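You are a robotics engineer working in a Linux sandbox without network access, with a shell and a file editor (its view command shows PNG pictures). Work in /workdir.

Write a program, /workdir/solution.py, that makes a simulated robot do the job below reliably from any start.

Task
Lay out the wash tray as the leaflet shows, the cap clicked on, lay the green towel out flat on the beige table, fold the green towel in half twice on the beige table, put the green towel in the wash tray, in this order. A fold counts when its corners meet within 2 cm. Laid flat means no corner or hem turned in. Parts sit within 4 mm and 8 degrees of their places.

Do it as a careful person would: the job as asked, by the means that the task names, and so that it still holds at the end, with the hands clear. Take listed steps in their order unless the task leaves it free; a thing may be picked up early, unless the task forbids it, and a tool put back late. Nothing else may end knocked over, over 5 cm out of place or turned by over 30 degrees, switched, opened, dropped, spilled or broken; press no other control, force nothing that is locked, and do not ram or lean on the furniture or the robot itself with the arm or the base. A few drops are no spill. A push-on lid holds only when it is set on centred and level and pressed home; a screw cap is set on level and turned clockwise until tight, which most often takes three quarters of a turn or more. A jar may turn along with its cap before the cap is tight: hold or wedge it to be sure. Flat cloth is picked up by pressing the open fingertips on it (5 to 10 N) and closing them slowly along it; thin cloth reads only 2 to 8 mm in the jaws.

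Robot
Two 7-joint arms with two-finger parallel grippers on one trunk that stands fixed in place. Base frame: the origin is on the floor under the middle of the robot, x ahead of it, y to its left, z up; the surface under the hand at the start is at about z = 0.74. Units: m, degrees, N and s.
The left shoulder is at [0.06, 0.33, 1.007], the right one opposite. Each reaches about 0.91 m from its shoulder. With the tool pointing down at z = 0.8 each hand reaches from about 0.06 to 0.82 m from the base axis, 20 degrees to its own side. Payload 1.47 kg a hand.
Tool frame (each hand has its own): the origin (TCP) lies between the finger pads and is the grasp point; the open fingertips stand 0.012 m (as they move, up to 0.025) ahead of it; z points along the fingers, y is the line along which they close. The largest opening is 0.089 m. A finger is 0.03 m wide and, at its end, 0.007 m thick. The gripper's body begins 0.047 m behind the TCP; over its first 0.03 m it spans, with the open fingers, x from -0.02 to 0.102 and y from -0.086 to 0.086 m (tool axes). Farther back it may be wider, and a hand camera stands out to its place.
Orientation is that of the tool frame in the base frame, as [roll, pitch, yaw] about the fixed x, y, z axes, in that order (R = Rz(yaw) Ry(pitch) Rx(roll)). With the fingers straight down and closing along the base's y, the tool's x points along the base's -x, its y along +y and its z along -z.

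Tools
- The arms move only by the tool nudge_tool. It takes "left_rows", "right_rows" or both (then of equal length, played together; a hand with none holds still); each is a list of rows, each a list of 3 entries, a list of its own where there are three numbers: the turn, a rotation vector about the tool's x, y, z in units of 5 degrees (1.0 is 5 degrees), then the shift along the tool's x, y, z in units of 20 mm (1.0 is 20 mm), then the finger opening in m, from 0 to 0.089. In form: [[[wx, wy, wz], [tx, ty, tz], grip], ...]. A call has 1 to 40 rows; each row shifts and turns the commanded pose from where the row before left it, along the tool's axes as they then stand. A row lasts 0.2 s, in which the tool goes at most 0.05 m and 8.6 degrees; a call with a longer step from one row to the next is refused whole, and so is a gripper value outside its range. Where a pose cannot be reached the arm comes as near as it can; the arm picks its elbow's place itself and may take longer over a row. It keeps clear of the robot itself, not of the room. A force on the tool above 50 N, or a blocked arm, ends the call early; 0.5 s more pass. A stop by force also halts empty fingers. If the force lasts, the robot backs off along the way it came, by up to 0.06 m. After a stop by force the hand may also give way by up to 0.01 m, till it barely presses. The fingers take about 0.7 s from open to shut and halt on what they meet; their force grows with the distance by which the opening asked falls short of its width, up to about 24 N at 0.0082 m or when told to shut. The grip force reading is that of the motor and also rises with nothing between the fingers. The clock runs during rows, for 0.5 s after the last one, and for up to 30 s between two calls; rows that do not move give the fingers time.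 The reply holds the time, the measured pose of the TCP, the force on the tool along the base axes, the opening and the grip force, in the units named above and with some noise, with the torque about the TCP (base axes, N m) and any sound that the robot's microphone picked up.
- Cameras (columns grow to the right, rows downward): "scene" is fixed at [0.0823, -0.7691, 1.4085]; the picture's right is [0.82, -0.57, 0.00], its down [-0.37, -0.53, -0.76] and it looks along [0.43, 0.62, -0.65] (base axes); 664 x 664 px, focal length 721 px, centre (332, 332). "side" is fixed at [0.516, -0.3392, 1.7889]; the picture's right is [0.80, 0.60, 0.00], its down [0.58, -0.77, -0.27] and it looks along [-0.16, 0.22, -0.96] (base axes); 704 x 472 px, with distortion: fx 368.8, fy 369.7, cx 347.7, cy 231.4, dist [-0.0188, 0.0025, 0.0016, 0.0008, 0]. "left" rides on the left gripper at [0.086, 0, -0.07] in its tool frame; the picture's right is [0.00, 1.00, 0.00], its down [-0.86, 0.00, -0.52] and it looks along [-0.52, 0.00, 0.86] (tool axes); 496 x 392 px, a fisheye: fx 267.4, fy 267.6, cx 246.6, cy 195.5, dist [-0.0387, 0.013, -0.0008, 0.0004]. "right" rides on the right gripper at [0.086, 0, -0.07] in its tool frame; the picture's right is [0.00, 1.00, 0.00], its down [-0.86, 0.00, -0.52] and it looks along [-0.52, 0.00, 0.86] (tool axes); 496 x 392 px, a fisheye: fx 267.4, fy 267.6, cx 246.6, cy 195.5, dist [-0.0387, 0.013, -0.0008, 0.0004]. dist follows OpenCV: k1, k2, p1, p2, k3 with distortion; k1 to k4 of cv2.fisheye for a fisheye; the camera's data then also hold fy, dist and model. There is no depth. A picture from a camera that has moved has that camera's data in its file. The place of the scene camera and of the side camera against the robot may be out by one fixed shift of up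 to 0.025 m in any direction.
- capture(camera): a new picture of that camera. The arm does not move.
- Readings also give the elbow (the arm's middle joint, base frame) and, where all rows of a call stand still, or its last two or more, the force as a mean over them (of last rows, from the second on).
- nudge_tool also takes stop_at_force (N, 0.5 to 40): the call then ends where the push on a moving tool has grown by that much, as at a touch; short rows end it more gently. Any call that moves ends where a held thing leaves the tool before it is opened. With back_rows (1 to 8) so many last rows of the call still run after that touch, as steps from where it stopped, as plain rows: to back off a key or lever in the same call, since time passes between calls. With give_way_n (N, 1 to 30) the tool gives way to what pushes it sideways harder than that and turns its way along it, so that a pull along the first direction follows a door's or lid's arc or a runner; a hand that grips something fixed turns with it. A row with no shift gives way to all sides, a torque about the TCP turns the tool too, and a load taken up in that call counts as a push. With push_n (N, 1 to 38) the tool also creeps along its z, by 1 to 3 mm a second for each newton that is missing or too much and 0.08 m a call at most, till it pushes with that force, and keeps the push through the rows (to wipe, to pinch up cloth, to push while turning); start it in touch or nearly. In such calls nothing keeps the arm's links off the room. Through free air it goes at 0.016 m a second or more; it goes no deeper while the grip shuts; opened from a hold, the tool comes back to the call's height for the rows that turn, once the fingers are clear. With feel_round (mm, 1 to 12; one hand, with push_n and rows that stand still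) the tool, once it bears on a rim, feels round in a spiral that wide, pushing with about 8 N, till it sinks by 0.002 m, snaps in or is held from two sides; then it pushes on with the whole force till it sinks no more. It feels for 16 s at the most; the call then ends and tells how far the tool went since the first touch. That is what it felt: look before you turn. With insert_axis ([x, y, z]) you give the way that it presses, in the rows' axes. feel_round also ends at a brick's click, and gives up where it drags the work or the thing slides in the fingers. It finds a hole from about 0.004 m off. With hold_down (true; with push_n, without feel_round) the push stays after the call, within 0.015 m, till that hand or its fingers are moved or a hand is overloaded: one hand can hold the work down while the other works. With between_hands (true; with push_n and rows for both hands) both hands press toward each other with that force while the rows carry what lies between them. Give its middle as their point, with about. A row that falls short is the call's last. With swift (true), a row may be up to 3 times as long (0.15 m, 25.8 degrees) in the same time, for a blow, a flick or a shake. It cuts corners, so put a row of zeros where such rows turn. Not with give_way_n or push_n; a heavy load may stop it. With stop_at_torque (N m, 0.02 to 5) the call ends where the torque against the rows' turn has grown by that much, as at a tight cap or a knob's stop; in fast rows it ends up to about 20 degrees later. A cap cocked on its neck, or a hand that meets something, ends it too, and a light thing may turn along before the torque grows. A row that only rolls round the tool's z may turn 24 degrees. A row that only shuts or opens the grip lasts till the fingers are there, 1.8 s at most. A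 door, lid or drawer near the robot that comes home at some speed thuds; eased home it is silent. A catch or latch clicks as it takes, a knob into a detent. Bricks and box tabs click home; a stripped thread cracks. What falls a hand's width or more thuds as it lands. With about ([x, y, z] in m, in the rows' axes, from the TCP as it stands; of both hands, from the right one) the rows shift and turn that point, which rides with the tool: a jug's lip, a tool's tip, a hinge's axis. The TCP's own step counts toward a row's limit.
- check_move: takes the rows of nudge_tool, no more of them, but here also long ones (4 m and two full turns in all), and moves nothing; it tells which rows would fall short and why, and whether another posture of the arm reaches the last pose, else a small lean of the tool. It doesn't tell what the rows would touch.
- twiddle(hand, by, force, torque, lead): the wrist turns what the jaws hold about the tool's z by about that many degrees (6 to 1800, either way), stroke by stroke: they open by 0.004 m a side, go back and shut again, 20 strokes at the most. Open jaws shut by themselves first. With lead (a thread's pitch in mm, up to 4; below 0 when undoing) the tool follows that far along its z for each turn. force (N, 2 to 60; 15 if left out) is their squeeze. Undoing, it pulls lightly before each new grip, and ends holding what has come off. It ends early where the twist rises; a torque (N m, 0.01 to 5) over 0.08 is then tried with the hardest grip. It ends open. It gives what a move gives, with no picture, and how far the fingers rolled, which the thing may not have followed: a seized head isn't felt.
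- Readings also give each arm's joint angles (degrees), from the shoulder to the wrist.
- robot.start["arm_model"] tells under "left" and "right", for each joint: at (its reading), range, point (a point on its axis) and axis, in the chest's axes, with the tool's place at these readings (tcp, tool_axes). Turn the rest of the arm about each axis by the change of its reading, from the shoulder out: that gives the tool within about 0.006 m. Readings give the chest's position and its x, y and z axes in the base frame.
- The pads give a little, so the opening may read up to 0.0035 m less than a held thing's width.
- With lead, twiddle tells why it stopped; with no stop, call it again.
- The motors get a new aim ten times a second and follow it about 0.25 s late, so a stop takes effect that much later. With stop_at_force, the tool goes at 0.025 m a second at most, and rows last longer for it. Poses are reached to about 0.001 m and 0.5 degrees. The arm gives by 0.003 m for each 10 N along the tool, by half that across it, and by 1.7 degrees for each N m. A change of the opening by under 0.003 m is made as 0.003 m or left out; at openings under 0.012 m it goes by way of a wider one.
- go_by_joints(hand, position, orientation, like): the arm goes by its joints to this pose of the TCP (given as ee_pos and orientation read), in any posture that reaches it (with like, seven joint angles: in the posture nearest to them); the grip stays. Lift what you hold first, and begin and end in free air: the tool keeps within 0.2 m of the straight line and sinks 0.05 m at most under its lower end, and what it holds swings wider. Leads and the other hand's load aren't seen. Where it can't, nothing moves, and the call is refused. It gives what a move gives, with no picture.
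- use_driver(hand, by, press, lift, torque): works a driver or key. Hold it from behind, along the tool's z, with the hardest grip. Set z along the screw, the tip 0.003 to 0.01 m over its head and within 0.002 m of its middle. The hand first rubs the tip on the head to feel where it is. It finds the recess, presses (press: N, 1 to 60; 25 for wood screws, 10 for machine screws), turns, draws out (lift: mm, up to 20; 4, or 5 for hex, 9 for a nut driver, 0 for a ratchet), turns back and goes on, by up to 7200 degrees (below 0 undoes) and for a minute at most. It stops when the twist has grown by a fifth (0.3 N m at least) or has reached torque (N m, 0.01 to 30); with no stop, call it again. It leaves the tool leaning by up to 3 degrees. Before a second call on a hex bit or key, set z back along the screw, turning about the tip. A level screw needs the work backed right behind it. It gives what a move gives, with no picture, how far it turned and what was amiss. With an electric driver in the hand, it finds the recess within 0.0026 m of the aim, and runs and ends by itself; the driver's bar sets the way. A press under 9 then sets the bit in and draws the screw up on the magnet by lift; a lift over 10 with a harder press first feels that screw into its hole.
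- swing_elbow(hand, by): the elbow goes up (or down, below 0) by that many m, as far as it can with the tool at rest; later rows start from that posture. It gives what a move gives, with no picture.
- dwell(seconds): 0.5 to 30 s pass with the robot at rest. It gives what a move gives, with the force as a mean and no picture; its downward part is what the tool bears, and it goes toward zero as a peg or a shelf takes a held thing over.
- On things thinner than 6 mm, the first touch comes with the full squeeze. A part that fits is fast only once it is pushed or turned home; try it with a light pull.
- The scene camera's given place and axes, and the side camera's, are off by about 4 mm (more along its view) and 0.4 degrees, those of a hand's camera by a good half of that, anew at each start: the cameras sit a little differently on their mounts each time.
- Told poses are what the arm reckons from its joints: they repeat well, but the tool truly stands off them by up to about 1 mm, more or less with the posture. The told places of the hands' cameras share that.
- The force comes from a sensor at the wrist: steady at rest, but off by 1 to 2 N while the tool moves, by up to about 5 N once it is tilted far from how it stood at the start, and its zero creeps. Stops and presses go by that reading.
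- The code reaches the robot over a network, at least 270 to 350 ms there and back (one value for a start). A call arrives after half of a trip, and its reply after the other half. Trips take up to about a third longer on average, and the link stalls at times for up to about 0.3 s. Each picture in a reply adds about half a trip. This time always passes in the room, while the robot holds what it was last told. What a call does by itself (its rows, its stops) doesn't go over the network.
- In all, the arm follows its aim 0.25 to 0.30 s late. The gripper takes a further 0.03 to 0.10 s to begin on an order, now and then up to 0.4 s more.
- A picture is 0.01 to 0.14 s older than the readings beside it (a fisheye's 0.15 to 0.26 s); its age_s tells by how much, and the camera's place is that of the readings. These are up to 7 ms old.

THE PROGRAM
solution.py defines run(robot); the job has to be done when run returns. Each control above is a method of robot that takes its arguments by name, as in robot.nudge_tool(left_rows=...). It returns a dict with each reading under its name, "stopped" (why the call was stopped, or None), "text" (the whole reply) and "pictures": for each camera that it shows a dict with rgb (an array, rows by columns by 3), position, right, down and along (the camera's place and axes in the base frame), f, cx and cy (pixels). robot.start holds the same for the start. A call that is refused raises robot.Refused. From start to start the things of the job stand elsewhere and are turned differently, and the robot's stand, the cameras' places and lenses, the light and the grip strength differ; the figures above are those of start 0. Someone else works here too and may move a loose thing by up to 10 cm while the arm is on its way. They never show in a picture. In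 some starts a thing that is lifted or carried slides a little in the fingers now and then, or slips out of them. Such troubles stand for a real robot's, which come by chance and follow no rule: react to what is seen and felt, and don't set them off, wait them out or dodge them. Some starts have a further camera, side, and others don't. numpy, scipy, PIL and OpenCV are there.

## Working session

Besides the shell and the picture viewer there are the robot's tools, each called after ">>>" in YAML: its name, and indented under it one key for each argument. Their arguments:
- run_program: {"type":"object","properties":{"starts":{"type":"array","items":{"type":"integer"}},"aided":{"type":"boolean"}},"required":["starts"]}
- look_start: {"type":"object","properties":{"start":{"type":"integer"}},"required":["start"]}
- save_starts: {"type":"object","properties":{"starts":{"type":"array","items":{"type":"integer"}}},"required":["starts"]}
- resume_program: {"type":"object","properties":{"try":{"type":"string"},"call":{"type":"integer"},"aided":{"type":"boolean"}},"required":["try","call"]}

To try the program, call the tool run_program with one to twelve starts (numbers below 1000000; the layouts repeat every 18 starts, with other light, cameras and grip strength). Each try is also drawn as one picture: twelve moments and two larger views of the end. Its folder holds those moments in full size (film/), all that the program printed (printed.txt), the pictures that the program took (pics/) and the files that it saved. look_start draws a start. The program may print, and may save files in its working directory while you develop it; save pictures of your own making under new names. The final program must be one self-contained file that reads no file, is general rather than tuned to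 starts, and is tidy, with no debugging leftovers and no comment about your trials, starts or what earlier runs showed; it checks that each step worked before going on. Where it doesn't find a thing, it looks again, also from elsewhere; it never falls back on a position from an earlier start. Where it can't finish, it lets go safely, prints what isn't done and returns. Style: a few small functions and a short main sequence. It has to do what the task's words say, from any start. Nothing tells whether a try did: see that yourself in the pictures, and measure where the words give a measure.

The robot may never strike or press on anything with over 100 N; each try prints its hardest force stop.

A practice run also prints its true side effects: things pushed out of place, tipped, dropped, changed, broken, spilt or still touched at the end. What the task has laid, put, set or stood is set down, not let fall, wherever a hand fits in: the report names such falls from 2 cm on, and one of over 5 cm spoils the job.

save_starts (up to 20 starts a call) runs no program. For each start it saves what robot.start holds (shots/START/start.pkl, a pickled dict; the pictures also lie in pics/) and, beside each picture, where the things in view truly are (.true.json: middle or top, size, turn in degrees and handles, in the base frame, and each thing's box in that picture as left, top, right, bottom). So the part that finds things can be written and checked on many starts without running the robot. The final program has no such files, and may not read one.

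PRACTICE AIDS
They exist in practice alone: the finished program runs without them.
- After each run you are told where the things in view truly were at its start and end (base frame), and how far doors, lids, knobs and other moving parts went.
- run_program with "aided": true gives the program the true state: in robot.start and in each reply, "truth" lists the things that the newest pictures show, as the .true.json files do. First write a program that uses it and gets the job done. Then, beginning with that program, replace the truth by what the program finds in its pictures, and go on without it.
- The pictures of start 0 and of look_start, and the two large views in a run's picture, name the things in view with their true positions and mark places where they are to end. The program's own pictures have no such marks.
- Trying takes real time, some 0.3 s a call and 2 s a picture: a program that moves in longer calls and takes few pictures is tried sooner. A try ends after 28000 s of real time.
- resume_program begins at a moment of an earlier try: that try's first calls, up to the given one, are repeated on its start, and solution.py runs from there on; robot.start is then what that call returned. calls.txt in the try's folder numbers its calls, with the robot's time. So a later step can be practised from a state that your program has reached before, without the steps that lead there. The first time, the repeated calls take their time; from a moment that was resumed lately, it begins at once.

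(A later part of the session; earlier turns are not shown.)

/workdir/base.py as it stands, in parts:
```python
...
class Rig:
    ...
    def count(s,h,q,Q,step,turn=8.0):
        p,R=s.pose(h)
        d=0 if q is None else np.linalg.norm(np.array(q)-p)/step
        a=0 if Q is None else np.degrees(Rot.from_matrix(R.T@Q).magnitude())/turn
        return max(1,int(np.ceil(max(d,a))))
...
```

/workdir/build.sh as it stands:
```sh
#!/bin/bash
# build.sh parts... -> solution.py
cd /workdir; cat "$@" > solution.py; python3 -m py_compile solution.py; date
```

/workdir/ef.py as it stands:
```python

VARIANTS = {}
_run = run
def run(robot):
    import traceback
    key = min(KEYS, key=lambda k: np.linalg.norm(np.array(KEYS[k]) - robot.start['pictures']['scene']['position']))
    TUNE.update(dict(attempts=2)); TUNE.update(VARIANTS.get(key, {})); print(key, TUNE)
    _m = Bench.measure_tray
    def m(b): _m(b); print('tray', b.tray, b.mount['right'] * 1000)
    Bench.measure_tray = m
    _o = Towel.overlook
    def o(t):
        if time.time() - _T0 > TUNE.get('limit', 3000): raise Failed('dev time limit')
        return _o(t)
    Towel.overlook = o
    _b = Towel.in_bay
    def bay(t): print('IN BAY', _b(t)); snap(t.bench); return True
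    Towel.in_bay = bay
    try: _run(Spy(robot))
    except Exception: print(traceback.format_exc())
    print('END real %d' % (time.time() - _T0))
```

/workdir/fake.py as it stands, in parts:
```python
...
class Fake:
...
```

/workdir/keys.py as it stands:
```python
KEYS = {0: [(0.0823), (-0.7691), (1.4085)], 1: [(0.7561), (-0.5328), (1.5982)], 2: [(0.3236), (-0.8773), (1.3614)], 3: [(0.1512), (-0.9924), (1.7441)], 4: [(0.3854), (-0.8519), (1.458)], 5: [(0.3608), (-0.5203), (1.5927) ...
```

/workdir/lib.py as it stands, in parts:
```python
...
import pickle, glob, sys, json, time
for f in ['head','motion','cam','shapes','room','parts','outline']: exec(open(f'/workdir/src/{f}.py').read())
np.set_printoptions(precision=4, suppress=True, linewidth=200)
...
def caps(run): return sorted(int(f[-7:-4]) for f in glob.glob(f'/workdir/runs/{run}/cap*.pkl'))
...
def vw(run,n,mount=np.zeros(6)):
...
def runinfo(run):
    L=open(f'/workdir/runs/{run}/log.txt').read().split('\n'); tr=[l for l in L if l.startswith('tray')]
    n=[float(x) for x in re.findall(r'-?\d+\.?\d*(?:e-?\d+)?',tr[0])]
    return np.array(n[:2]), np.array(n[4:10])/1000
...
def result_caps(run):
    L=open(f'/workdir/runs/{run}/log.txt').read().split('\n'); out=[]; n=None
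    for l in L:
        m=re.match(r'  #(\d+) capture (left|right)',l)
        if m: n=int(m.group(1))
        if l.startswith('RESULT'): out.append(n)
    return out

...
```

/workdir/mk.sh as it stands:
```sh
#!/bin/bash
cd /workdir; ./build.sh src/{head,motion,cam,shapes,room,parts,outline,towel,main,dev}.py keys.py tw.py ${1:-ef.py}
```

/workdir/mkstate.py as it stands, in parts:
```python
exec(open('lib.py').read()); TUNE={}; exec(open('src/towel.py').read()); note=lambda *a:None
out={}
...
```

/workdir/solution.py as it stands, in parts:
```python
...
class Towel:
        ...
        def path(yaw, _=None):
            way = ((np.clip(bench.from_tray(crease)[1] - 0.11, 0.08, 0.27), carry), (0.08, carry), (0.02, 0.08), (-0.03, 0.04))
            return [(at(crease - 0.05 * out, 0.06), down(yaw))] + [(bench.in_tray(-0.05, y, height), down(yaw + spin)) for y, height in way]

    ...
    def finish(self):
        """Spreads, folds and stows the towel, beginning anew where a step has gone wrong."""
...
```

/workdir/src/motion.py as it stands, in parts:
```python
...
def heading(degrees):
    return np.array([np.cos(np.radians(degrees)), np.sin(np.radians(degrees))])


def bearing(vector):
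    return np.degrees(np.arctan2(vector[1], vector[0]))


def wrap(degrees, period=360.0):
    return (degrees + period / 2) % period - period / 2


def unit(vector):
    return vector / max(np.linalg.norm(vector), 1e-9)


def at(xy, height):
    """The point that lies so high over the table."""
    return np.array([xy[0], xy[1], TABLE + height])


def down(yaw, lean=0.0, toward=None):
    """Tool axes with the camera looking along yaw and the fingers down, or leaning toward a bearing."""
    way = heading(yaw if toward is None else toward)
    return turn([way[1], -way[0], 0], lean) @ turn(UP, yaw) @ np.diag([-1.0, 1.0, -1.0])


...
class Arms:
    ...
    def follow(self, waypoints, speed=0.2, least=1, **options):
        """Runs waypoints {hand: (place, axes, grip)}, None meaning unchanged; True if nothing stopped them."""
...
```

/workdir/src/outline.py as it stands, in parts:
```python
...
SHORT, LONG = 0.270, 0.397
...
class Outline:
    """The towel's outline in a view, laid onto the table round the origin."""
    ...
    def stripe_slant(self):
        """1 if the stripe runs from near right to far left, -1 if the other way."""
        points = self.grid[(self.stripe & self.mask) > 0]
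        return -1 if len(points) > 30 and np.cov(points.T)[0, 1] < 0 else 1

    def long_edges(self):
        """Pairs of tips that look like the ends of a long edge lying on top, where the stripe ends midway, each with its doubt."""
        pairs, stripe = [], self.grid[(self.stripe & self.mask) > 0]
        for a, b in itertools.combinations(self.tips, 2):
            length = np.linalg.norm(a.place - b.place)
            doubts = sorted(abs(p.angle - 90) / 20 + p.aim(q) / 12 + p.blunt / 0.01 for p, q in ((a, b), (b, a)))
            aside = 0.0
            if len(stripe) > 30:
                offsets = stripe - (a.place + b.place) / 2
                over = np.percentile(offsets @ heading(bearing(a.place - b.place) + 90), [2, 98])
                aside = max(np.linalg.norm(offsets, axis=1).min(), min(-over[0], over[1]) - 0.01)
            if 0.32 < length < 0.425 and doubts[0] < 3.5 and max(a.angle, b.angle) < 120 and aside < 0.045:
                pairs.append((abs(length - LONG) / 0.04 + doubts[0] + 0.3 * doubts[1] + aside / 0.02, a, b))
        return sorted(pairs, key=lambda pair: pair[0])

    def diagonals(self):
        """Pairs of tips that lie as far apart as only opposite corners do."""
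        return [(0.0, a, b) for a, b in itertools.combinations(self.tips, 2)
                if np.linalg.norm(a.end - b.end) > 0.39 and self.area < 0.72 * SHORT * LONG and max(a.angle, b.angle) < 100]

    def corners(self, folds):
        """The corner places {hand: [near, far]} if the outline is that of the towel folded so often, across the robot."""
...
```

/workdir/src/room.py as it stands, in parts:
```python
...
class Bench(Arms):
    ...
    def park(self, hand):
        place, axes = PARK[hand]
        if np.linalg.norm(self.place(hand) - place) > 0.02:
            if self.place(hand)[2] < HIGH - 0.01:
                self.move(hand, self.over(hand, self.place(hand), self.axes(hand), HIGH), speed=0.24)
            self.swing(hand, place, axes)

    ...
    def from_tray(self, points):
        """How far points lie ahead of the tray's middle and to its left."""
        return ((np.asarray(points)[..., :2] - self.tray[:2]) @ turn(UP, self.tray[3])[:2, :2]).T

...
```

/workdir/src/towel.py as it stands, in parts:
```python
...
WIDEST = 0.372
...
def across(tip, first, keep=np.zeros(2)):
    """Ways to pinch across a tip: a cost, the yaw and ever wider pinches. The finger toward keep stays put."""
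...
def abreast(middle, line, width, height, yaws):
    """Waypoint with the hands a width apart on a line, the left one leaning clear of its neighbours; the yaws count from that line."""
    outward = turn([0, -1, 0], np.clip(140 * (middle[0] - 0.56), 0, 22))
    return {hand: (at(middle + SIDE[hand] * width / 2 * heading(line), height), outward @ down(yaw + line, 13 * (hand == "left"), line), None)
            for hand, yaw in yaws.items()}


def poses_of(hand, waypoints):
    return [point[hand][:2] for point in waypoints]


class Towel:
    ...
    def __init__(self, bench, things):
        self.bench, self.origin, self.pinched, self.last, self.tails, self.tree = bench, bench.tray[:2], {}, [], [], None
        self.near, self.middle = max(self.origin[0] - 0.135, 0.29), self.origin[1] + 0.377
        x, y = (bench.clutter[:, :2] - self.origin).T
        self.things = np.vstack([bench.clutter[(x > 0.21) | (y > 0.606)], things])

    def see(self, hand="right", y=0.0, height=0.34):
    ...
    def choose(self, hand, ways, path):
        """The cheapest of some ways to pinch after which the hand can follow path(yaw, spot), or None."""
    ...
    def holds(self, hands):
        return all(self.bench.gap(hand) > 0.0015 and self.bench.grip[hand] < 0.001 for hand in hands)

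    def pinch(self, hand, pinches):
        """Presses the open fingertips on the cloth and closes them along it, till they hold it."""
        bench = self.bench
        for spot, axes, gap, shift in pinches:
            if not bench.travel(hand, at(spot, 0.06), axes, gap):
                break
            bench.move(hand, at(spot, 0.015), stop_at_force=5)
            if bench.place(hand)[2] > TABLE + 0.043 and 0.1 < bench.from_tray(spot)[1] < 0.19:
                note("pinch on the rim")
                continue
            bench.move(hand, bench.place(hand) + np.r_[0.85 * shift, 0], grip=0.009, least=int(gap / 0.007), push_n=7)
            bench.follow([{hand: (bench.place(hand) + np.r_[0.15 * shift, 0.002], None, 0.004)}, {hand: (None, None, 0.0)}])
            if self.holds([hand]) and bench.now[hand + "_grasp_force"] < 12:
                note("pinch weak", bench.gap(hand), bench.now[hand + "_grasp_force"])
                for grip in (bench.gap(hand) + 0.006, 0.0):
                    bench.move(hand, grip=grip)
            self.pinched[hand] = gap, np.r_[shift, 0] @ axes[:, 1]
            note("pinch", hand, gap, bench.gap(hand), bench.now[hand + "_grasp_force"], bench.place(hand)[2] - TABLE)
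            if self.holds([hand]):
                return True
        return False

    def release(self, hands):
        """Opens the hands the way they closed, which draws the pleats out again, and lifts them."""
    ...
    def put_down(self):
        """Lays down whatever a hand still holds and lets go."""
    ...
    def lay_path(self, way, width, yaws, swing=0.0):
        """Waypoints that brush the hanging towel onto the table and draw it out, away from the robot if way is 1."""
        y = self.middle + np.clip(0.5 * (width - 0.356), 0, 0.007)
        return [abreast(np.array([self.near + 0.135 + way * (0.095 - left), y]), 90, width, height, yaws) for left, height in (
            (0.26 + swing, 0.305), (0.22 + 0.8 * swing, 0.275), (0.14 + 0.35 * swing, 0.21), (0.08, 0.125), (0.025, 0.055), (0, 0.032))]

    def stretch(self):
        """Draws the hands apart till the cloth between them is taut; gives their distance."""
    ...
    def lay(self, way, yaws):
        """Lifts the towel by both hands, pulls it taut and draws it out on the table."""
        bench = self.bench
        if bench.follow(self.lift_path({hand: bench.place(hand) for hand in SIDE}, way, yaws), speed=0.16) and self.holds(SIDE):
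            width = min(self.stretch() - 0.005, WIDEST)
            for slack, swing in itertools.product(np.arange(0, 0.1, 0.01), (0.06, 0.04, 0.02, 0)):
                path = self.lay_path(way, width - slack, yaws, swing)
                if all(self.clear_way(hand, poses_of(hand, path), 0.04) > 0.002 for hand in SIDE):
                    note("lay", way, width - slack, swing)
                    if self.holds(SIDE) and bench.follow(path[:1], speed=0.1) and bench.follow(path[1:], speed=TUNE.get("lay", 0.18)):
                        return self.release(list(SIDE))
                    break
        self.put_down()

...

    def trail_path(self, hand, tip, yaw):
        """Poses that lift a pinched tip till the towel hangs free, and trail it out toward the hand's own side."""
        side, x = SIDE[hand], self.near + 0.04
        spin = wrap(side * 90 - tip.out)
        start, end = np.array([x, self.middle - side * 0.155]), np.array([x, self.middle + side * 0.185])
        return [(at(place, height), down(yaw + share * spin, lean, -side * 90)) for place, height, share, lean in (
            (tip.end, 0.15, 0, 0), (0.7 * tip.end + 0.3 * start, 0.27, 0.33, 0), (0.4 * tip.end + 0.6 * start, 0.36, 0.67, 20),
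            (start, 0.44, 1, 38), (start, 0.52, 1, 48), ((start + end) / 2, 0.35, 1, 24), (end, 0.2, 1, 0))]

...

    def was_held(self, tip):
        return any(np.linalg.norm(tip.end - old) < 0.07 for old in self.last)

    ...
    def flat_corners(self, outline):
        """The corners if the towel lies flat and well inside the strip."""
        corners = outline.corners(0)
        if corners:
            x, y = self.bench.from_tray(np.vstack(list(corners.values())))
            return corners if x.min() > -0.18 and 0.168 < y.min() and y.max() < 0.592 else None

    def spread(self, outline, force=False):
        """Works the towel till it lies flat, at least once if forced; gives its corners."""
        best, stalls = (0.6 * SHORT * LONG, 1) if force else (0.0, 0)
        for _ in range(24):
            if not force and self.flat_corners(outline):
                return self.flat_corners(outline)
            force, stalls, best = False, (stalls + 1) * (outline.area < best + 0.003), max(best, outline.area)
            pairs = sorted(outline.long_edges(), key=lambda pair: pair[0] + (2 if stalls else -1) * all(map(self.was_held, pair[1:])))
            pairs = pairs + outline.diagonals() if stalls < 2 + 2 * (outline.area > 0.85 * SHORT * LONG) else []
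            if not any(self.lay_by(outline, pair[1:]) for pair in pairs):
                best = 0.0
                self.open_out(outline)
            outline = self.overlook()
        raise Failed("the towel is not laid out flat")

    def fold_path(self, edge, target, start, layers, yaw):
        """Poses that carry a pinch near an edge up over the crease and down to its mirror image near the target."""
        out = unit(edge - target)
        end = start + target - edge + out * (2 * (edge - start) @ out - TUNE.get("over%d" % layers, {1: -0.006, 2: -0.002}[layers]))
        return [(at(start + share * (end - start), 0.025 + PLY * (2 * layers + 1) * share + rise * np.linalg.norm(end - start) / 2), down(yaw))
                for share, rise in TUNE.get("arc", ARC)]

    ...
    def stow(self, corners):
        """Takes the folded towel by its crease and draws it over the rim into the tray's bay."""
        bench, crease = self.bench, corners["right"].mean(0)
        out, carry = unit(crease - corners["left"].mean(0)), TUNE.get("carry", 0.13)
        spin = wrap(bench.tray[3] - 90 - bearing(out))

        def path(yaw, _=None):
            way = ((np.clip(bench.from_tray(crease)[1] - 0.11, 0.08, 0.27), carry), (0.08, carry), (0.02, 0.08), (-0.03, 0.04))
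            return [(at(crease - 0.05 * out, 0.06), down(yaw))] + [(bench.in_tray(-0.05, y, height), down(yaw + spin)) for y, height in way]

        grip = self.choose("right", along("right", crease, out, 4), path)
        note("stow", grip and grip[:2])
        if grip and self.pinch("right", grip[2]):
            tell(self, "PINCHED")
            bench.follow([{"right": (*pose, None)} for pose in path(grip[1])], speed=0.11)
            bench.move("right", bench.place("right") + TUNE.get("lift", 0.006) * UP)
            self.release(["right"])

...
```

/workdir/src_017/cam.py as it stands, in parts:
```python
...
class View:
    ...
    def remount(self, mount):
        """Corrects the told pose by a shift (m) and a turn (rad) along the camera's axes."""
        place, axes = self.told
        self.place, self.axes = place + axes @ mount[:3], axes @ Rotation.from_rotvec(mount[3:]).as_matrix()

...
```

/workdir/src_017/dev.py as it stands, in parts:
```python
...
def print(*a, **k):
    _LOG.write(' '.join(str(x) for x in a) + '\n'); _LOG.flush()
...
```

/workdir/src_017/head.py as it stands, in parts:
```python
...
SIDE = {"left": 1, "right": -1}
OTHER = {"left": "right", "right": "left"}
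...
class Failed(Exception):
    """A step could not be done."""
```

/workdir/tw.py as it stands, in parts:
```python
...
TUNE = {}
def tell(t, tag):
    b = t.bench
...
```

View /workdir/v/c.png

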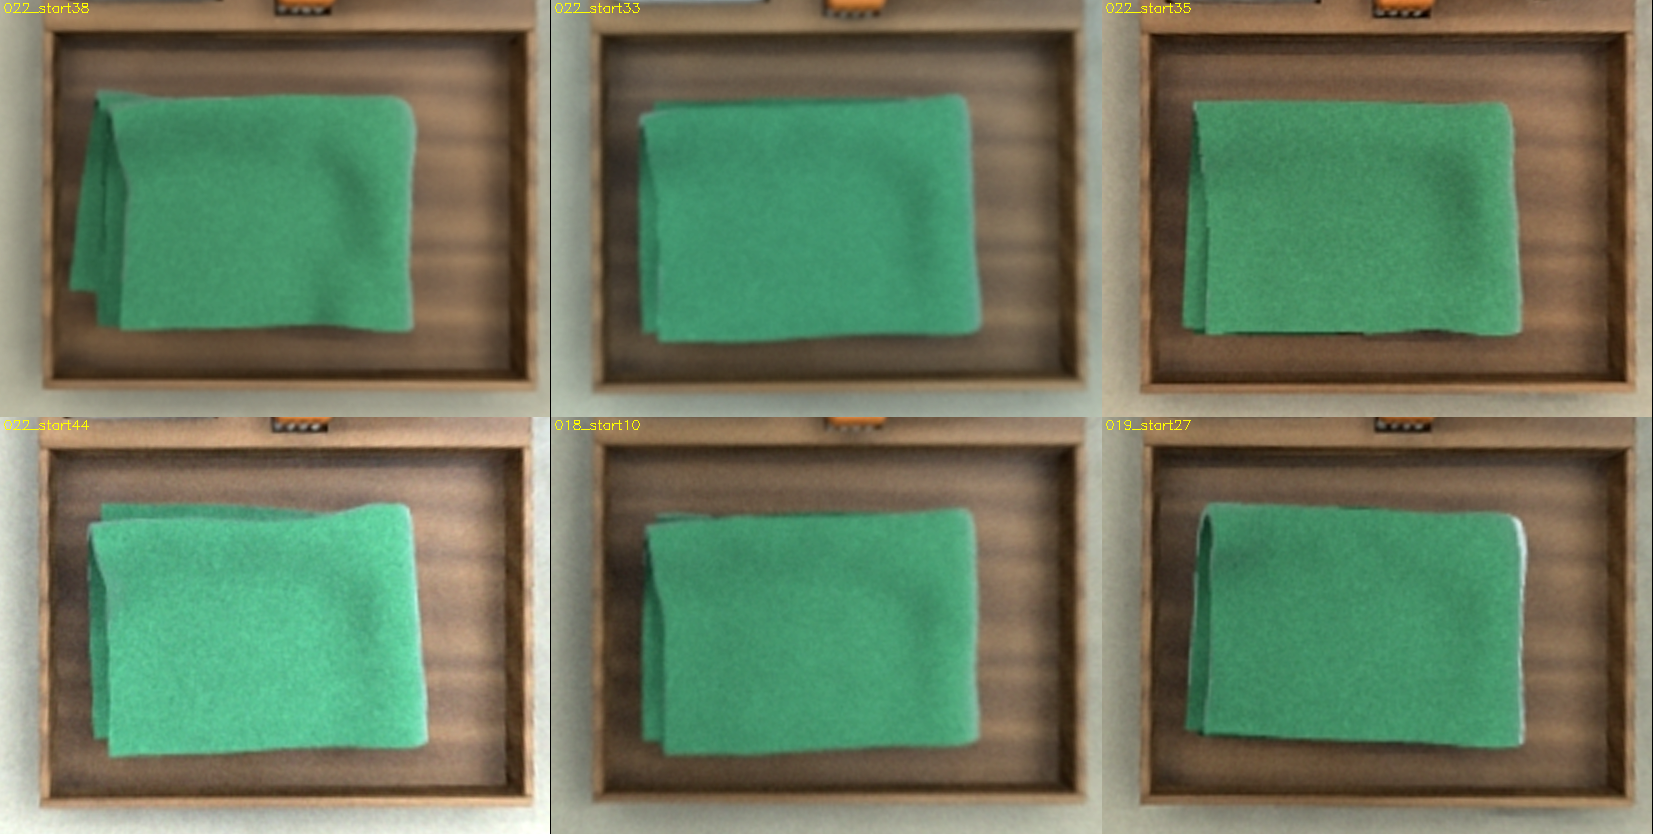

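```bash
cd /workdir; grep -h '^pinch right 0.072\|^pinch right 0.064' runs/01[7-9]*/log.txt runs/02*/log.txt | awk '{print $3,$4,$5,substr($6,1,6)}' | tr '\n' ';'; echo; grep -h '^pinch left 0.052' runs/02*/log.txt runs/019*/log.txt | awk '{print $4,$5,substr($6,1,6)}' | tr '\n' ';'; echo; grep -c 'pinch on the rim' runs/01[7-9]*/log.txt runs/02*/log.txt | grep -v ':0'; cat smoke.sh fake.py | head -80
```

```text
0.07200000000000001 0.0172 20.0 0.0349;0.064 0.0145 17.7 0.0353;0.064 0.0136 19.0 0.0359;0.072 0.0177 22.0 0.0353;0.072 0.0178 21.7 0.0343;0.072 0.0171 24.6 0.0342;0.072 0.0157 23.2 0.0351;0.072 0.0159 23.9 0.0350;0.072 0.018 25.0 0.0344;0.072 0.0163 18.8 0.0343;0.072 0.014 23.3 0.0345;0.072 0.0187 24.5 0.0347;
0.0075 15.6 0.0297;0.0067 18.4 0.0298;0.0043 28.1 0.0288;0.0047 28.3 0.0277;0.0043 28.0 0.0350;0.0076 15.5 0.0301;0.004 28.3 0.0289;0.0085 14.9 0.0302;0.0031 18.2 0.0251;0.0079 12.1 0.0301;0.0039 27.4 0.0281;0.0081 21.7 0.0307;0.0076 20.3 0.0304;0.0083 21.0 0.0402;0.0119 25.0 0.0388;0.0061 10.1 0.0302;0.0061 13.2 0.0292;0.0068 10.0 0.0303;0.0043 28.3 0.0287;0.0055 17.5 0.0251;0.0103 26.6 0.0303;0.0085 14.1 0.0366;0.0088 25.4 0.0381;0.0065 8.3 0.0312;0.0065 13.5 0.0313;0.0048 27.9 0.0291;0.0116 27.9 0.0310;0.0116 26.7 0.0293;0.008 27.4 0.0304;0.0045 27.3 0.0284;0.0076 27.6 0.0312;0.0084 14.5 0.0292;0.0088 20.1 0.0337;0.0072 12.2 0.0302;0.0084 28.1 0.0292;0.012 26.9 0.0329;0.0096 22.0 0.0328;0.0112 27.1 0.0359;0.0113 27.7 0.0363;0.0087 28.1 0.0302;
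#!/bin/bash
r=$1; shift
timeout 500 python3 fake.py $r "$r:<9" $(for p in $*; do echo $r:$p; done); grep -v '^  #\|TRUE\|ARC\|OPEN\|SEEN\|RESULT\|^pinch' /tmp/fk/log.txt | sed 's/np.float64//g; s/array//g; s/  */ /g; s/\(\.[0-9][0-9][0-9]\)[0-9]*/\1/g' | cut -c1-160 | tail -${N:-14}
"""smoke test: kinematic stand-in that replays stored pictures. fake.py start run:n run:n ..."""
import sys, pickle, glob, os, numpy as np
from scipy.spatial.transform import Rotation as R
class Fake:
    class Refused(Exception): pass
    def __init__(s, start, pics):
        s.start = pickle.load(open(start, 'rb')); s.pics = pics; s.r = {k: v for k, v in s.start.items() if k not in ('pictures', 'truth')}; s.r.update(text='', stopped=None); s.truth = s.start.get('truth')
    def out(s): s.r['t'] += 1; return dict(s.r, truth=s.truth)
    def capture(s, camera):
        if camera == 'scene': return dict(pictures={'scene': s.start['pictures']['scene']}, truth=s.truth, text='')
        p = pickle.load(open(s.pics.pop(0) if len(s.pics) > 1 else s.pics[0], 'rb')); s.truth = p.get('truth') or s.truth
        return dict(p, pictures={camera: list(p['pictures'].values())[0]}, text='')
    def dwell(s, seconds): return s.out()
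    def go_by_joints(s, hand, position, orientation, like):
        s.r[hand + '_ee_pos'] = position; s.r[hand + '_orientation'] = orientation; return s.out()
    def nudge_tool(s, **k):
        for h in ('left', 'right'):
            p = np.array(s.r[h + '_ee_pos']); A = R.from_euler('xyz', s.r[h + '_orientation'], degrees=True).as_matrix()
            assert len(k.get(h + '_rows', [])) <= 40
            for w, t, g in k.get(h + '_rows', []):
                assert np.linalg.norm(w) * 5 <= 8.6 and np.linalg.norm(t) * .02 <= 0.05 * (1 + 2 * k.get("swift", 0)), (w, t)
                p = p + A @ np.array(t) * .02; A = A @ R.from_rotvec(np.array(w) * 5, degrees=True).as_matrix(); s.r[h + '_finger_gap'] = max(g, 0.005)
            p[2] = max(p[2], 0.767)
            s.r[h + '_ee_pos'] = p.round(4).tolist(); s.r[h + '_orientation'] = R.from_matrix(A).as_euler('xyz', degrees=True).tolist()
        return s.out()
if __name__ == '__main__':
    pics = []
    for a in sys.argv[2:]:
        run, n = a.split(':'); fs = sorted(glob.glob(f'/workdir/runs/{run}/cap*.pkl'))
        pics += fs[:int(n[1:])] if n[0] == '<' else [f'/workdir/runs/{run}/cap{int(n):03d}.pkl']
    os.makedirs('/tmp/fk', exist_ok=True); os.chdir('/tmp/fk'); g = {}
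    exec(compile(open('/workdir/solution.py').read(), 'solution.py', 'exec'), g); g['run'](Fake(f'/workdir/runs/{sys.argv[1]}/start.pkl', pics))
```

```bash
cd /workdir; cp -r src src_022; python3 - <<'E'
import re
p='src/towel.py'; s=open(p).read()
def rep(a,b):
    global s
    assert s.count(a)==1,(s.count(a),a)
    s=s.replace(a,b)
rep('''self.origin[1] + 0.377
        x, y = (bench.clutter[:, :2] - self.origin).T
        self.things = np.vstack([bench.clutter[(x > 0.21) | (y > 0.606)], things])''',
'''self.origin[1] + 0.375
        x, y = (bench.clutter[:, :2] - self.origin).T
        border = np.mgrid[-0.19:0.21:0.006, 0.616:0.617, 0:0.061:0.006].reshape(3, -1).T + at(self.origin, 0)
        self.things = np.vstack([bench.clutter[(x > 0.21) | (y > 0.606)], border, things])''')
rep('''    def pinch(self, hand, pinches):
        """Presses the open fingertips on the cloth and closes them along it, till they hold it."""
        bench = self.bench
        for spot, axes, gap, shift in pinches:''','''    def pinch(self, hand, pinches, thickness=0.0):
        """Presses the open fingertips on the cloth and closes them along it, till they hold it, and that thick if they can."""
        bench = self.bench
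        for spot, axes, gap, shift in pinches:
            if self.holds([hand]):
                self.release([hand])''')
rep('''            if self.holds([hand]):
                return True
        return False

    def release''','''            if self.holds([hand]) and bench.gap(hand) > thickness:
                break
        return self.holds([hand])

    def release''')
rep('''        y = self.middle + np.clip(0.5 * (width - 0.356), 0, 0.007)
        return [abreast(np.array([self.near + 0.135 + way * (0.095 - left), y]), 90, width, height, yaws) for left, height in (
            (0.26 + swing, 0.305), (0.22 + 0.8 * swing, 0.275), (0.14 + 0.35 * swing, 0.21), (0.08, 0.125), (0.025, 0.055), (0, 0.032))]''',
'''        y = self.middle + np.clip(0.5 * (width - 0.356), 0, 0.007)
        return [abreast(np.array([self.near + 0.135 + way * (0.095 - left), y]), 90, min(width, WIDEST + wider), height, yaws)
                for left, height, wider in ((0.26 + swing, 0.305, 0.07), (0.22 + 0.8 * swing, 0.275, 0.07), (0.14 + 0.35 * swing, 0.21, 0.07),
                                            (0.08, 0.125, 0.03), (0.025, 0.055, 0), (0, 0.032, 0))]''')
rep('''            width = min(self.stretch() - 0.005, WIDEST)
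            for slack, swing in itertools.product(np.arange(0, 0.1, 0.01), (0.06, 0.04, 0.02, 0)):''',
'''            width = self.stretch() - 0.005
            for slack, swing in itertools.product(np.arange(0, 0.17, 0.01), (0.06, 0.04, 0.02, 0)):''')
a=s.index('    def trail_path'); b=s.index('    def was_held')
s=s[:a]+'''    def trail_path(self, hand, tip, yaw, run=0.0):
        """Poses that lift a pinched tip till the towel hangs free, run level so far, and trail it out toward the hand's own side."""
        side, x = SIDE[hand], self.near + 0.04
        spin = wrap(side * 90 - tip.out)
        start, slope, end = (np.array([x, self.middle + side * y]) for y in (-0.155, run - 0.155, 0.185))
        return [(at(place, height), down(yaw + share * spin, lean, -side * 90)) for place, height, share, lean in (
            (tip.end, 0.15, 0, 0), (0.7 * tip.end + 0.3 * start, 0.27, 0.33, 0), (0.4 * tip.end + 0.6 * start, 0.36, 0.67, 20),
            (start, 0.44, 1, 38), (start, 0.52, 1, 48), (slope, 0.52, 1, 48), ((slope + end) / 2, 0.35 + run / 2, 1, 24), (end, 0.2 + run, 1, 0))]

    def trail(self, hand, tip, yaw):
        """Trails the towel out till its tail lies flat; gives the tail, the length drawn out and the stripe's slant, or None."""
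        bench, other, result = self.bench, OTHER[hand], None
        for run in TUNE.get("runs", (0.04, 0, 0.02)) if self.tails else (0, 0.02):
            poses = self.trail_path(hand, tip, yaw, run)
            bench.park(other)
            if not bench.follow([{hand: (*pose, None)} for pose in (poses[3:] if result else poses)], speed=0.16) or not self.holds([hand]):
                return None
            outline = self.see(other, SIDE[other] * 0.15, 0.25)
            if not outline.tips:
                return None
            tail = min(outline.tips, key=lambda tip: SIDE[hand] * tip.end[1])
            result = tail, np.linalg.norm(tail.end - poses[-1][0][:2]) + run, outline.stripe_slant()
            note("tail", tail.end - self.origin, tail.angle, tail.out, result[1:], run, tail.blunt)
            tell(self, "TRAIL")
            if result[1] > 0.35 or 78 < tail.angle < 98 and sum(np.linalg.norm(tip.end - tail.end) < 0.08 for tip in outline.tips) == 1:
                break
        return result

    def open_out(self, outline):
        """Trails the towel out by a tip; if it comes to its full length, takes its tail too and lays it out between the two."""
        def whole_path(yaw, _):
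            laid = {hand: yaw + wrap(SIDE[hand] * 90 - tip.out) - 90}
            return self.trail_path(hand, tip, yaw) + poses_of(hand, self.lay_path(1, WIDEST, laid) + self.lay_path(-1, WIDEST, laid))

        for tip, hand in itertools.product(sorted(outline.tips, key=self.doubt), SIDE):
            grip = self.choose(hand, across(tip, int(tip.angle > 80)), whole_path)
            if grip:
                break
        else:
            raise Failed("the towel is out of reach")
        other = OTHER[hand]
        note("open_out", hand, tip.end - self.origin, tip.angle, grip[:2])
        self.bench.park(other)
        trailed = self.pinch(hand, grip[2]) and self.trail(hand, tip, grip[1])
        if trailed:
            tail, length, slant = trailed
            self.tails.append(tail.end)
            if length > 0.33 - 0.02 * max(len(self.tails) - 3, 0):
                spin, way = np.clip(wrap(SIDE[other] * 90 - tail.out), -45, 45), SIDE[hand] * slant
                take = self.choose(other, across(tail, int(tail.angle > 60)),
                                   lambda yaw, _: poses_of(other, self.lay_path(way, WIDEST, {other: yaw + spin - 90})))
                if take and self.pinch(other, take[2]):
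                    self.tails = []
                    return self.lay(way, {hand: grip[1] + wrap(SIDE[hand] * 90 - tip.out) - 90, other: take[1] + spin - 90})
        self.put_down()

'''+s[b:]
rep('0.168 < y.min()','0.17 < y.min()')
rep('''            pairs = sorted(outline.long_edges(), key=lambda pair: pair[0] + (2 if stalls else -1) * all(map(self.was_held, pair[1:])))
            pairs = pairs + outline.diagonals() if stalls < 2 + 2 * (outline.area > 0.85 * SHORT * LONG) else []
''','''            pairs = sorted(outline.long_edges(), key=lambda pair: pair[0] + 2 * (stalls > 0) * all(map(self.was_held, pair[1:])))
            pairs = pairs * (stalls < 4) + outline.diagonals() * (stalls < 2)
''')
rep('''        out = unit(edge - target)
        end = start + target - edge + out * (2 * (edge - start) @ out - TUNE.get("over%d" % layers, {1: -0.006, 2: -0.002}[layers]))''',
'''        out = unit(edge - target)
        depth, aside = (edge - start) @ out, abs((edge - start) @ [-out[1], out[0]])
        end = start + target - edge + out * (2 * depth + (0.006 + 0.65 * aside if layers == 1 else 0.002))''')
rep('self.pinch("right", grip[2]):\n            tell','self.pinch("right", grip[2], 0.0152):\n            tell')
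open(p,'w').write(s)
p='src/outline.py'; s=open(p).read()
rep('''            if 0.32 < length < 0.425 and doubts[0] < 3.5 and max(a.angle, b.angle) < 120 and aside < 0.045:''',
'''            depth = np.abs((self.ring - a.place) @ heading(bearing(a.place - b.place) + 90)).max()
            if 0.32 < length < 0.425 and depth > 0.21 and doubts[0] < 3.5 and max(a.angle, b.angle) < 120 and aside < 0.045:''')
open(p,'w').write(s)
E
cat > t17.py <<'E'
exec(open('lib.py').read())
note=lambda *a:None
for run in sys.argv[1:]:
    origin,mount=runinfo(run)
    for n in result_caps(run):
        v=vw(run,n); v.remount(mount if v.hand=='right' else np.zeros(6)); o=Outline(v,origin)
        if not o.tips or 'green towel' not in v.truth or o.area<0.4*SHORT*LONG: continue
        C=np.array(v.truth['green towel']['own_corners'])[:,:2]; out=[]
        for a,b in itertools.combinations(o.tips,2):
            da,db=(np.linalg.norm(C-t.place,axis=1) for t in (a,b)); i,j=da.argmin(),db.argmin()
            true={i,j} in ({1,2},{0,3}) and max(da[i],db[j])<0.035
            got=[p for p in o.long_edges() if {p[1],p[2]}=={a,b}]
            depth=np.abs((o.ring-a.place)@heading(bearing(a.place-b.place)+90)).max()
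            if got or true and o.area<0.7*SHORT*LONG and o.corners(1) is None: out.append('%s%s d%.1f dep%d (%d,%d) e%d'%('T' if true else 'F','+' if got else '-',got[0][0] if got else -1,depth*1000,a.angle,b.angle,1000*max(da[i],db[j])))
        if out and o.corners(0) is None: print(run[-11:],n,'a%.2f'%(o.area/SHORT/LONG),' | '.join(out))
E
python3 t17.py 018_start{0,1,5,7,10,13} 019_start{23,24,27} 022_start{29,33,35,38,40,44} 2>&1 | cut -c1-170
```

```text
018_start0 272 a0.54 T- d-1.0 dep261 (42,93) e3
018_start0 294 a0.54 T- d-1.0 dep264 (43,94) e2
018_start0 399 a0.62 F+ d5.0 dep256 (47,95) e85
018_start0 422 a0.80 F+ d2.7 dep251 (90,68) e71
018_start0 447 a0.88 T+ d2.2 dep272 (103,89) e19 | F+ d2.9 dep268 (87,69) e64
018_start0 470 a0.87 T+ d1.4 dep267 (98,89) e23 | F+ d2.6 dep266 (93,72) e71
018_start1 293 a0.52 F+ d4.7 dep225 (72,74) e85 | F+ d4.2 dep274 (72,87) e85 | F+ d3.8 dep241 (117,74) e84 | F+ d5.1 dep265 (117,87) e84
018_start1 314 a0.58 T- d-1.0 dep167 (92,69) e2 | F+ d3.1 dep270 (52,90) e93
018_start1 335 a0.86 F+ d3.3 dep260 (84,69) e49 | T+ d1.4 dep265 (91,86) e9
018_start5 244 a0.55 T- d-1.0 dep230 (86,40) e5 | T+ d3.1 dep267 (46,90) e18
018_start5 309 a0.63 T- d-1.0 dep273 (93,88) e5 | T- d-1.0 dep203 (62,119) e12
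018_start5 378 a0.57 T- d-1.0 dep255 (91,49) e8 | T+ d2.8 dep263 (41,89) e8
018_start5 428 a0.60 T+ d4.6 dep272 (67,97) e23 | T- d-1.0 dep276 (92,61) e3
018_start7 289 a0.58 T- d-1.0 dep276 (91,44) e3 | T+ d3.5 dep258 (51,100) e11
018_start7 377 a0.54 T- d-1.0 dep254 (43,95) e5 | T+ d2.7 dep260 (37,92) e4
018_start7 404 a0.55 T- d-1.0 dep242 (91,48) e4
018_start10 257 a0.59 T- d-1.0 dep267 (92,49) e4 | T+ d3.1 dep269 (41,95) e5
018_start13 272 a0.56 T- d-1.0 dep239 (149,88) e5 | F+ d3.6 dep230 (50,95) e82 | T+ d4.0 dep265 (50,91) e5
018_start13 297 a0.58 T- d-1.0 dep255 (94,86) e8 | T+ d5.0 dep264 (68,91) e4
018_start13 320 a0.80 T+ d4.7 dep277 (52,98) e5 | F+ d4.3 dep271 (96,94) e45
018_start13 341 a0.96 T+ d4.7 dep291 (85,92) e9 | T+ d1.9 dep273 (93,93) e4
018_start13 381 a0.49 T- d-1.0 dep120 (81,89) e9
018_start13 383 a0.49 T- d-1.0 dep122 (78,89) e16
018_start13 404 a0.44 T- d-1.0 dep124 (93,85) e25
019_start23 289 a0.60 T- d-1.0 dep267 (93,50) e7 | T+ d2.3 dep267 (39,90) e11
019_start23 312 a0.90 T+ d2.3 dep277 (41,94) e4 | T+ d2.1 dep270 (92,93) e3
019_start23 335 a0.99 T+ d2.4 dep282 (68,88) e5 | T+ d2.5 dep273 (96,88) e29
019_start24 227 a0.60 T+ d2.0 dep260 (49,91) e8 | T- d-1.0 dep268 (48,93) e4
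019_start24 322 a0.57 T+ d3.2 dep252 (37,92) e4 | T- d-1.0 dep260 (93,68) e4
019_start27 330 a0.61 T+ d3.9 dep274 (55,89) e4 | T- d-1.0 dep268 (45,91) e4
019_start27 351 a0.99 T+ d2.8 dep287 (86,89) e5 | T+ d1.2 dep277 (94,90) e0
022_start29 269 a0.52 T- d-1.0 dep255 (55,90) e3
022_start29 292 a0.56 T- d-1.0 dep262 (90,55) e1
022_start29 315 a0.56 T- d-1.0 dep221 (29,140) e10 | T- d-1.0 dep258 (48,91) e4
022_start29 336 a0.59 T- d-1.0 dep258 (92,48) e5 | T+ d3.6 dep265 (28,94) e10
022_start29 398 a0.58 T- d-1.0 dep162 (92,76) e2 | F+ d3.9 dep264 (58,94) e70
022_start29 419 a0.88 F+ d2.4 dep268 (98,78) e54 | F+ d2.9 dep273 (118,91) e49
022_start29 440 a0.96 F+ d2.0 dep273 (88,84) e48 | T+ d1.2 dep278 (94,92) e3
022_start29 461 a0.89 F+ d2.5 dep264 (98,74) e57 | T+ d1.2 dep271 (92,95) e5
022_start33 307 a0.58 T- d-1.0 dep266 (92,51) e7 | T+ d2.9 dep256 (52,101) e5
022_start35 276 a0.55 T- d-1.0 dep253 (173,100) e6 | F+ d4.6 dep234 (85,48) e86 | T- d-1.0 dep240 (48,91) e9
022_start35 297 a0.54 T- d-1.0 dep246 (90,39) e3 | T- d-1.0 dep232 (160,116) e7
022_start35 320 a0.88 T+ d2.1 dep281 (83,68) e4
022_start38 297 a0.52 T- d-1.0 dep249 (90,90) e3
022_start38 318 a0.61 T- d-1.0 dep265 (93,79) e21 | T+ d2.7 dep275 (38,92) e5
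022_start40 287 a0.45 T- d-1.0 dep262 (36,91) e4
022_start40 310 a0.77 F+ d2.7 dep240 (88,119) e41 | F+ d4.1 dep226 (63,67) e42
022_start40 446 a0.48 T- d-1.0 dep268 (40,89) e5
022_start40 471 a0.86 F+ d2.6 dep306 (84,89) e56 | T+ d2.9 dep322 (41,85) e5
022_start40 496 a0.92 F+ d3.2 dep317 (85,89) e61 | T+ d2.7 dep321 (43,87) e7
022_start44 337 a0.52 T- d-1.0 dep233 (45,90) e3
022_start44 360 a0.55 F+ d5.3 dep274 (50,95) e51 | T- d-1.0 dep251 (39,91) e3
022_start44 385 a0.75 F+ d4.5 dep278 (53,86) e56 | T+ d4.2 dep270 (88,90) e2
022_start44 410 a0.76 F+ d3.6 dep277 (71,89) e52
022_start44 431 a0.81 T+ d5.7 dep283 (42,89) e23
022_start44 454 a0.84 T+ d4.3 dep282 (71,94) e34 | F+ d3.7 dep279 (86,89) e72
022_start44 475 a0.88 T+ d3.2 dep272 (101,96) e2
```

```bash
cd /workdir; cat > final.py <<'E'
"""Builds the final solution.py from src/, without the development aids."""
import re, subprocess
text = ''.join(open(f'/workdir/src/{f}.py').read() for f in 'head motion cam shapes room parts outline towel main'.split())
text = '\n'.join(l for l in text.split('\n') if not re.match(r'\s*(note|tell|report)\(', l))
while 'TUNE.get(' in text:
    a = text.index('TUNE.get('); i = a + 9; depth = 0; comma = None
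    while depth or text[i] != ')':
        depth += (text[i] in '([{') - (text[i] in ')]}')
        if text[i] == ',' and not depth and comma is None: comma = i
        i += 1
    text = text[:a] + text[comma + 1:i].strip() + text[i + 1:]
text = re.sub(r'\n{4,}', '\n\n\n', text).rstrip() + '\n'
open('/workdir/solution.py', 'w').write(text)
compile(text, 'solution.py', 'exec'); print(len(text.split('\n')), 'lines')
E
python3 final.py; ./mk.sh; N=30 ./smoke.sh 022_start33 2>&1 | tail -5; sed -i 's/TUNE.get(.limit., 3000)/TUNE.get("limit", 2700)/' ef.py; cat > /tmp/sm.py <<'E'
import sys,pickle,os
sys.path.insert(0,'/workdir'); from fake import Fake
run='022_start33'
import glob
pics=[f'/workdir/runs/{run}/cap{n:03d}.pkl' for n in map(int,sys.argv[1:])]
os.makedirs('/tmp/fk',exist_ok=True); os.chdir('/tmp/fk'); g={}
exec(compile(open('/workdir/solution.py').read(),'solution.py','exec'),g)
L={}; exec(open('/workdir/lib.py').read(),L); b0=L['bench_of'](run)
r=g['Spy'](Fake(f'/workdir/runs/{run}/start.pkl',pics)); b=g['Bench'](r); b.tray,b.clutter,b.leaflet,b.mount=b0.tray,b0.clutter,b0.leaflet,b0.mount
try: g['Towel'](b,b.leaflet).finish()
except g['Failed'] as e: print('failed',e)
E
python3 - <<'E'
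exec(open('/workdir/lib.py').read())
print(result_caps('022_start33'), caps('022_start33')[-14:])
E
```

```text
1327 lines
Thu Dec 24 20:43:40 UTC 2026
plan soap dish ((0.029), 'right', (0, 30, 0.058), ([ 0.534, -0.110, 0. , 9.442])) [ 0.583 -0.116 0.785]
spot soap dish [ 0.588 -0.110 0. 6.778] 0.6
spot soap dish [ 0.588 -0.110 0. 6.624] 0.6
The job is not finished: the soap dish is not in its place.
END real 6
[258, 279, 307, 330, 353, 368, 380] [240, 242, 247, 249, 258, 269, 279, 290, 307, 330, 353, 368, 380, 381]
```

```bash
cd /workdir; timeout 500 python3 /tmp/sm.py 258 269 279 269 290 307 330 353 368 380; grep -v '^  #\|TRUE\|ARC\|OPEN\|SEEN\|RESULT\|WIPE\|TRAIL' /tmp/fk/log.txt | sed 's/np.float64//g; s/array//g; s/  */ /g; s/\(\.[0-9][0-9][0-9]\)[0-9]*/\1/g' | cut -c1-160 | head -50
```

```text
leaflet [0.39 0.09 0.   0.  ] 51.231255
corners 0 17 [([0.228, 0.188]), ([0.163, 0.058]), (0.247)] [(117, 5), (109, 3), (73, 11), (119, 10)]Traceback (most recent call last):
  File "/tmp/sm.py", line 10, in <module>
    try: g['Towel'](b,b.leaflet).finish()
         ~~~~~~~~~~~~~~~~~~~~~~~~~~~~~~^^
  File "solution.py", line 1332, in finish
    corners = self.spread(self.overlook(), force=attempt > 0)
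  File "solution.py", line 1244, in spread
    pairs = pairs * (stalls < 4) + outline.diagonals() * (stalls < 2)
            ~~~~~~^~~~~~~~~~~~~~
TypeError: can't multiply sequence by non-int of type 'numpy.bool'
```

```bash
cd /workdir; python3 - <<'E'
p='src/towel.py'; s=open(p).read()
s=s.replace("pairs = pairs * (stalls < 4) + outline.diagonals() * (stalls < 2)","pairs = (pairs if stalls < 4 else []) + (outline.diagonals() if stalls < 2 else [])")
open(p,'w').write(s)
E
./mk.sh; timeout 500 python3 /tmp/sm.py 258 269 279 269 290 307 330 353 368 380; grep -v '^  #\|TRUE\|ARC\|OPEN\|SEEN\|RESULT\|WIPE\|TRAIL' /tmp/fk/log.txt | sed 's/np.float64//g; s/array//g; s/  */ /g; s/\(\.[0-9][0-9][0-9]\)[0-9]*/\1/g' | cut -c1-160 | head -50
```

```text
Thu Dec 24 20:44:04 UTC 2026
leaflet [0.39 0.09 0.   0.  ] 51.231255
failed the towel is not laid out flat
corners 0 17 [([0.228, 0.188]), ([0.163, 0.058]), (0.247)] [(117, 5), (109, 3), (73, 11), (119, 10)]
open_out left [-0.149 0.333] 73.051 (0, (-114.089))
pinch weak 0.005 0.1
pinch left 0.04 0.005 0.1 0.029
tail [-0.100 0.281 ] 88.334 -127.864 ((0.281), 1) 0 0.004
open_out left [-0.100 0.278] 92.699 (0, (-127.591))
pinch weak 0.005 0.1
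pinch left 0.052 0.005 0.1 0.029
tail [-0.100 0.281 ] 88.334 -127.864 ((0.321), 1) 0.04 0.004
corners 0 1 [([0.056, 0. ]), ([0.512 , 0.506]), (0.459)] [(85, 1), (101, 2), (86, 4), (86, 4)]
lay_by [([-0.069, 0.178]), ([-0.145, 0.678])] []
open_out left [-0.069 0.178] 86.277 (35, (-47.438))
pinch weak 0.005 0.1
pinch left 0.052 0.005 0.1 0.029
tail [0.133 0.155] 52.192 -52.651 ((0.490), 1) 0.04 0.002
pinch weak 0.005 0.1
pinch right 0.04 0.005 0.1 0.029
span 0.459
lay 1 0.454 0.06
corners 0 0 [([0.277, 0.277 ]), ([0.392, 0.400]), (1.019)] [(85, 4), (86, 3), (81, 5), (92, 2)]
lay_by [([0.178, 0.193]), ([0.178, 0.591])] [((49.599), (1.0), (90.050))]
pinch weak 0.005 0.1
pinch right 0.046 0.005 0.1 0.029
pinch weak 0.005 0.1
pinch left 0.046 0.005 0.1 0.029
span 0.459
lay 1.0 0.454 0.06
corners 0 1 [([0.138, 0.143]), ([0.397, 0.407]), (0.531)] [(89, 4), (85, 7), (86, 5), (86, 5)]
lay_by [([-0.091, 0.198]), ([0.035, 0.599 ])] [((32.611), (-1.0), (72.388))]
pinch weak 0.005 0.1
pinch right 0.046 0.005 0.1 0.029
pinch weak 0.005 0.1
pinch left 0.046 0.005 0.1 0.029
span 0.459
lay -1.0 0.454 0.06
corners 0 5 [([0.142, 0.143]), ([0.217, 0.213]), (0.296)] [(93, 6), (89, 5), (89, 5), (92, 4)]
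open_out left [-0.090 0.399 ] 89.279 (0, (-130.573))
pinch weak 0.005 0.1
pinch left 0.052 0.005 0.1 0.029
tail [-0.121 -0.090] 86.231 -133.113 ((0.652), 1) 0 0.005
pinch weak 0.005 0.1
pinch right 0.052 0.005 0.1 0.029
span 0.459
lay 1 0.454 0.06
corners 0 2 [([0.140, 0.151]), ([0.212, 0.201]), (0.299)] [(96, 4), (87, 10), (86, 5), (91, 3)]
open_out right [-0.121 -0.090] 86.231 (0, (-133.113))
pinch weak 0.005 0.1
pinch right 0.052 0.005 0.1 0.029
tail [-0.123 0.119] 94.957 136.161 ((0.091), 1) 0 0.007
corners 0 2 [([0.140, 0.151]), ([0.212, 0.201]), (0.299)] [(96, 4), (87, 10), (86, 5), (91, 3)]
```

```bash
cd /workdir; python3 - <<'E'
p='src/towel.py'; s=open(p).read()
s=s.replace("y.max() < 0.592","y.max() < 0.595").replace("""                if corners:
                    self.stow""","""                if corners and self.bench.from_tray(corners["right"])[1].min() > 0.2:
                    self.stow""")
open(p,'w').write(s)
E
./mk.sh
```

```text
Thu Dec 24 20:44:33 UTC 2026
```

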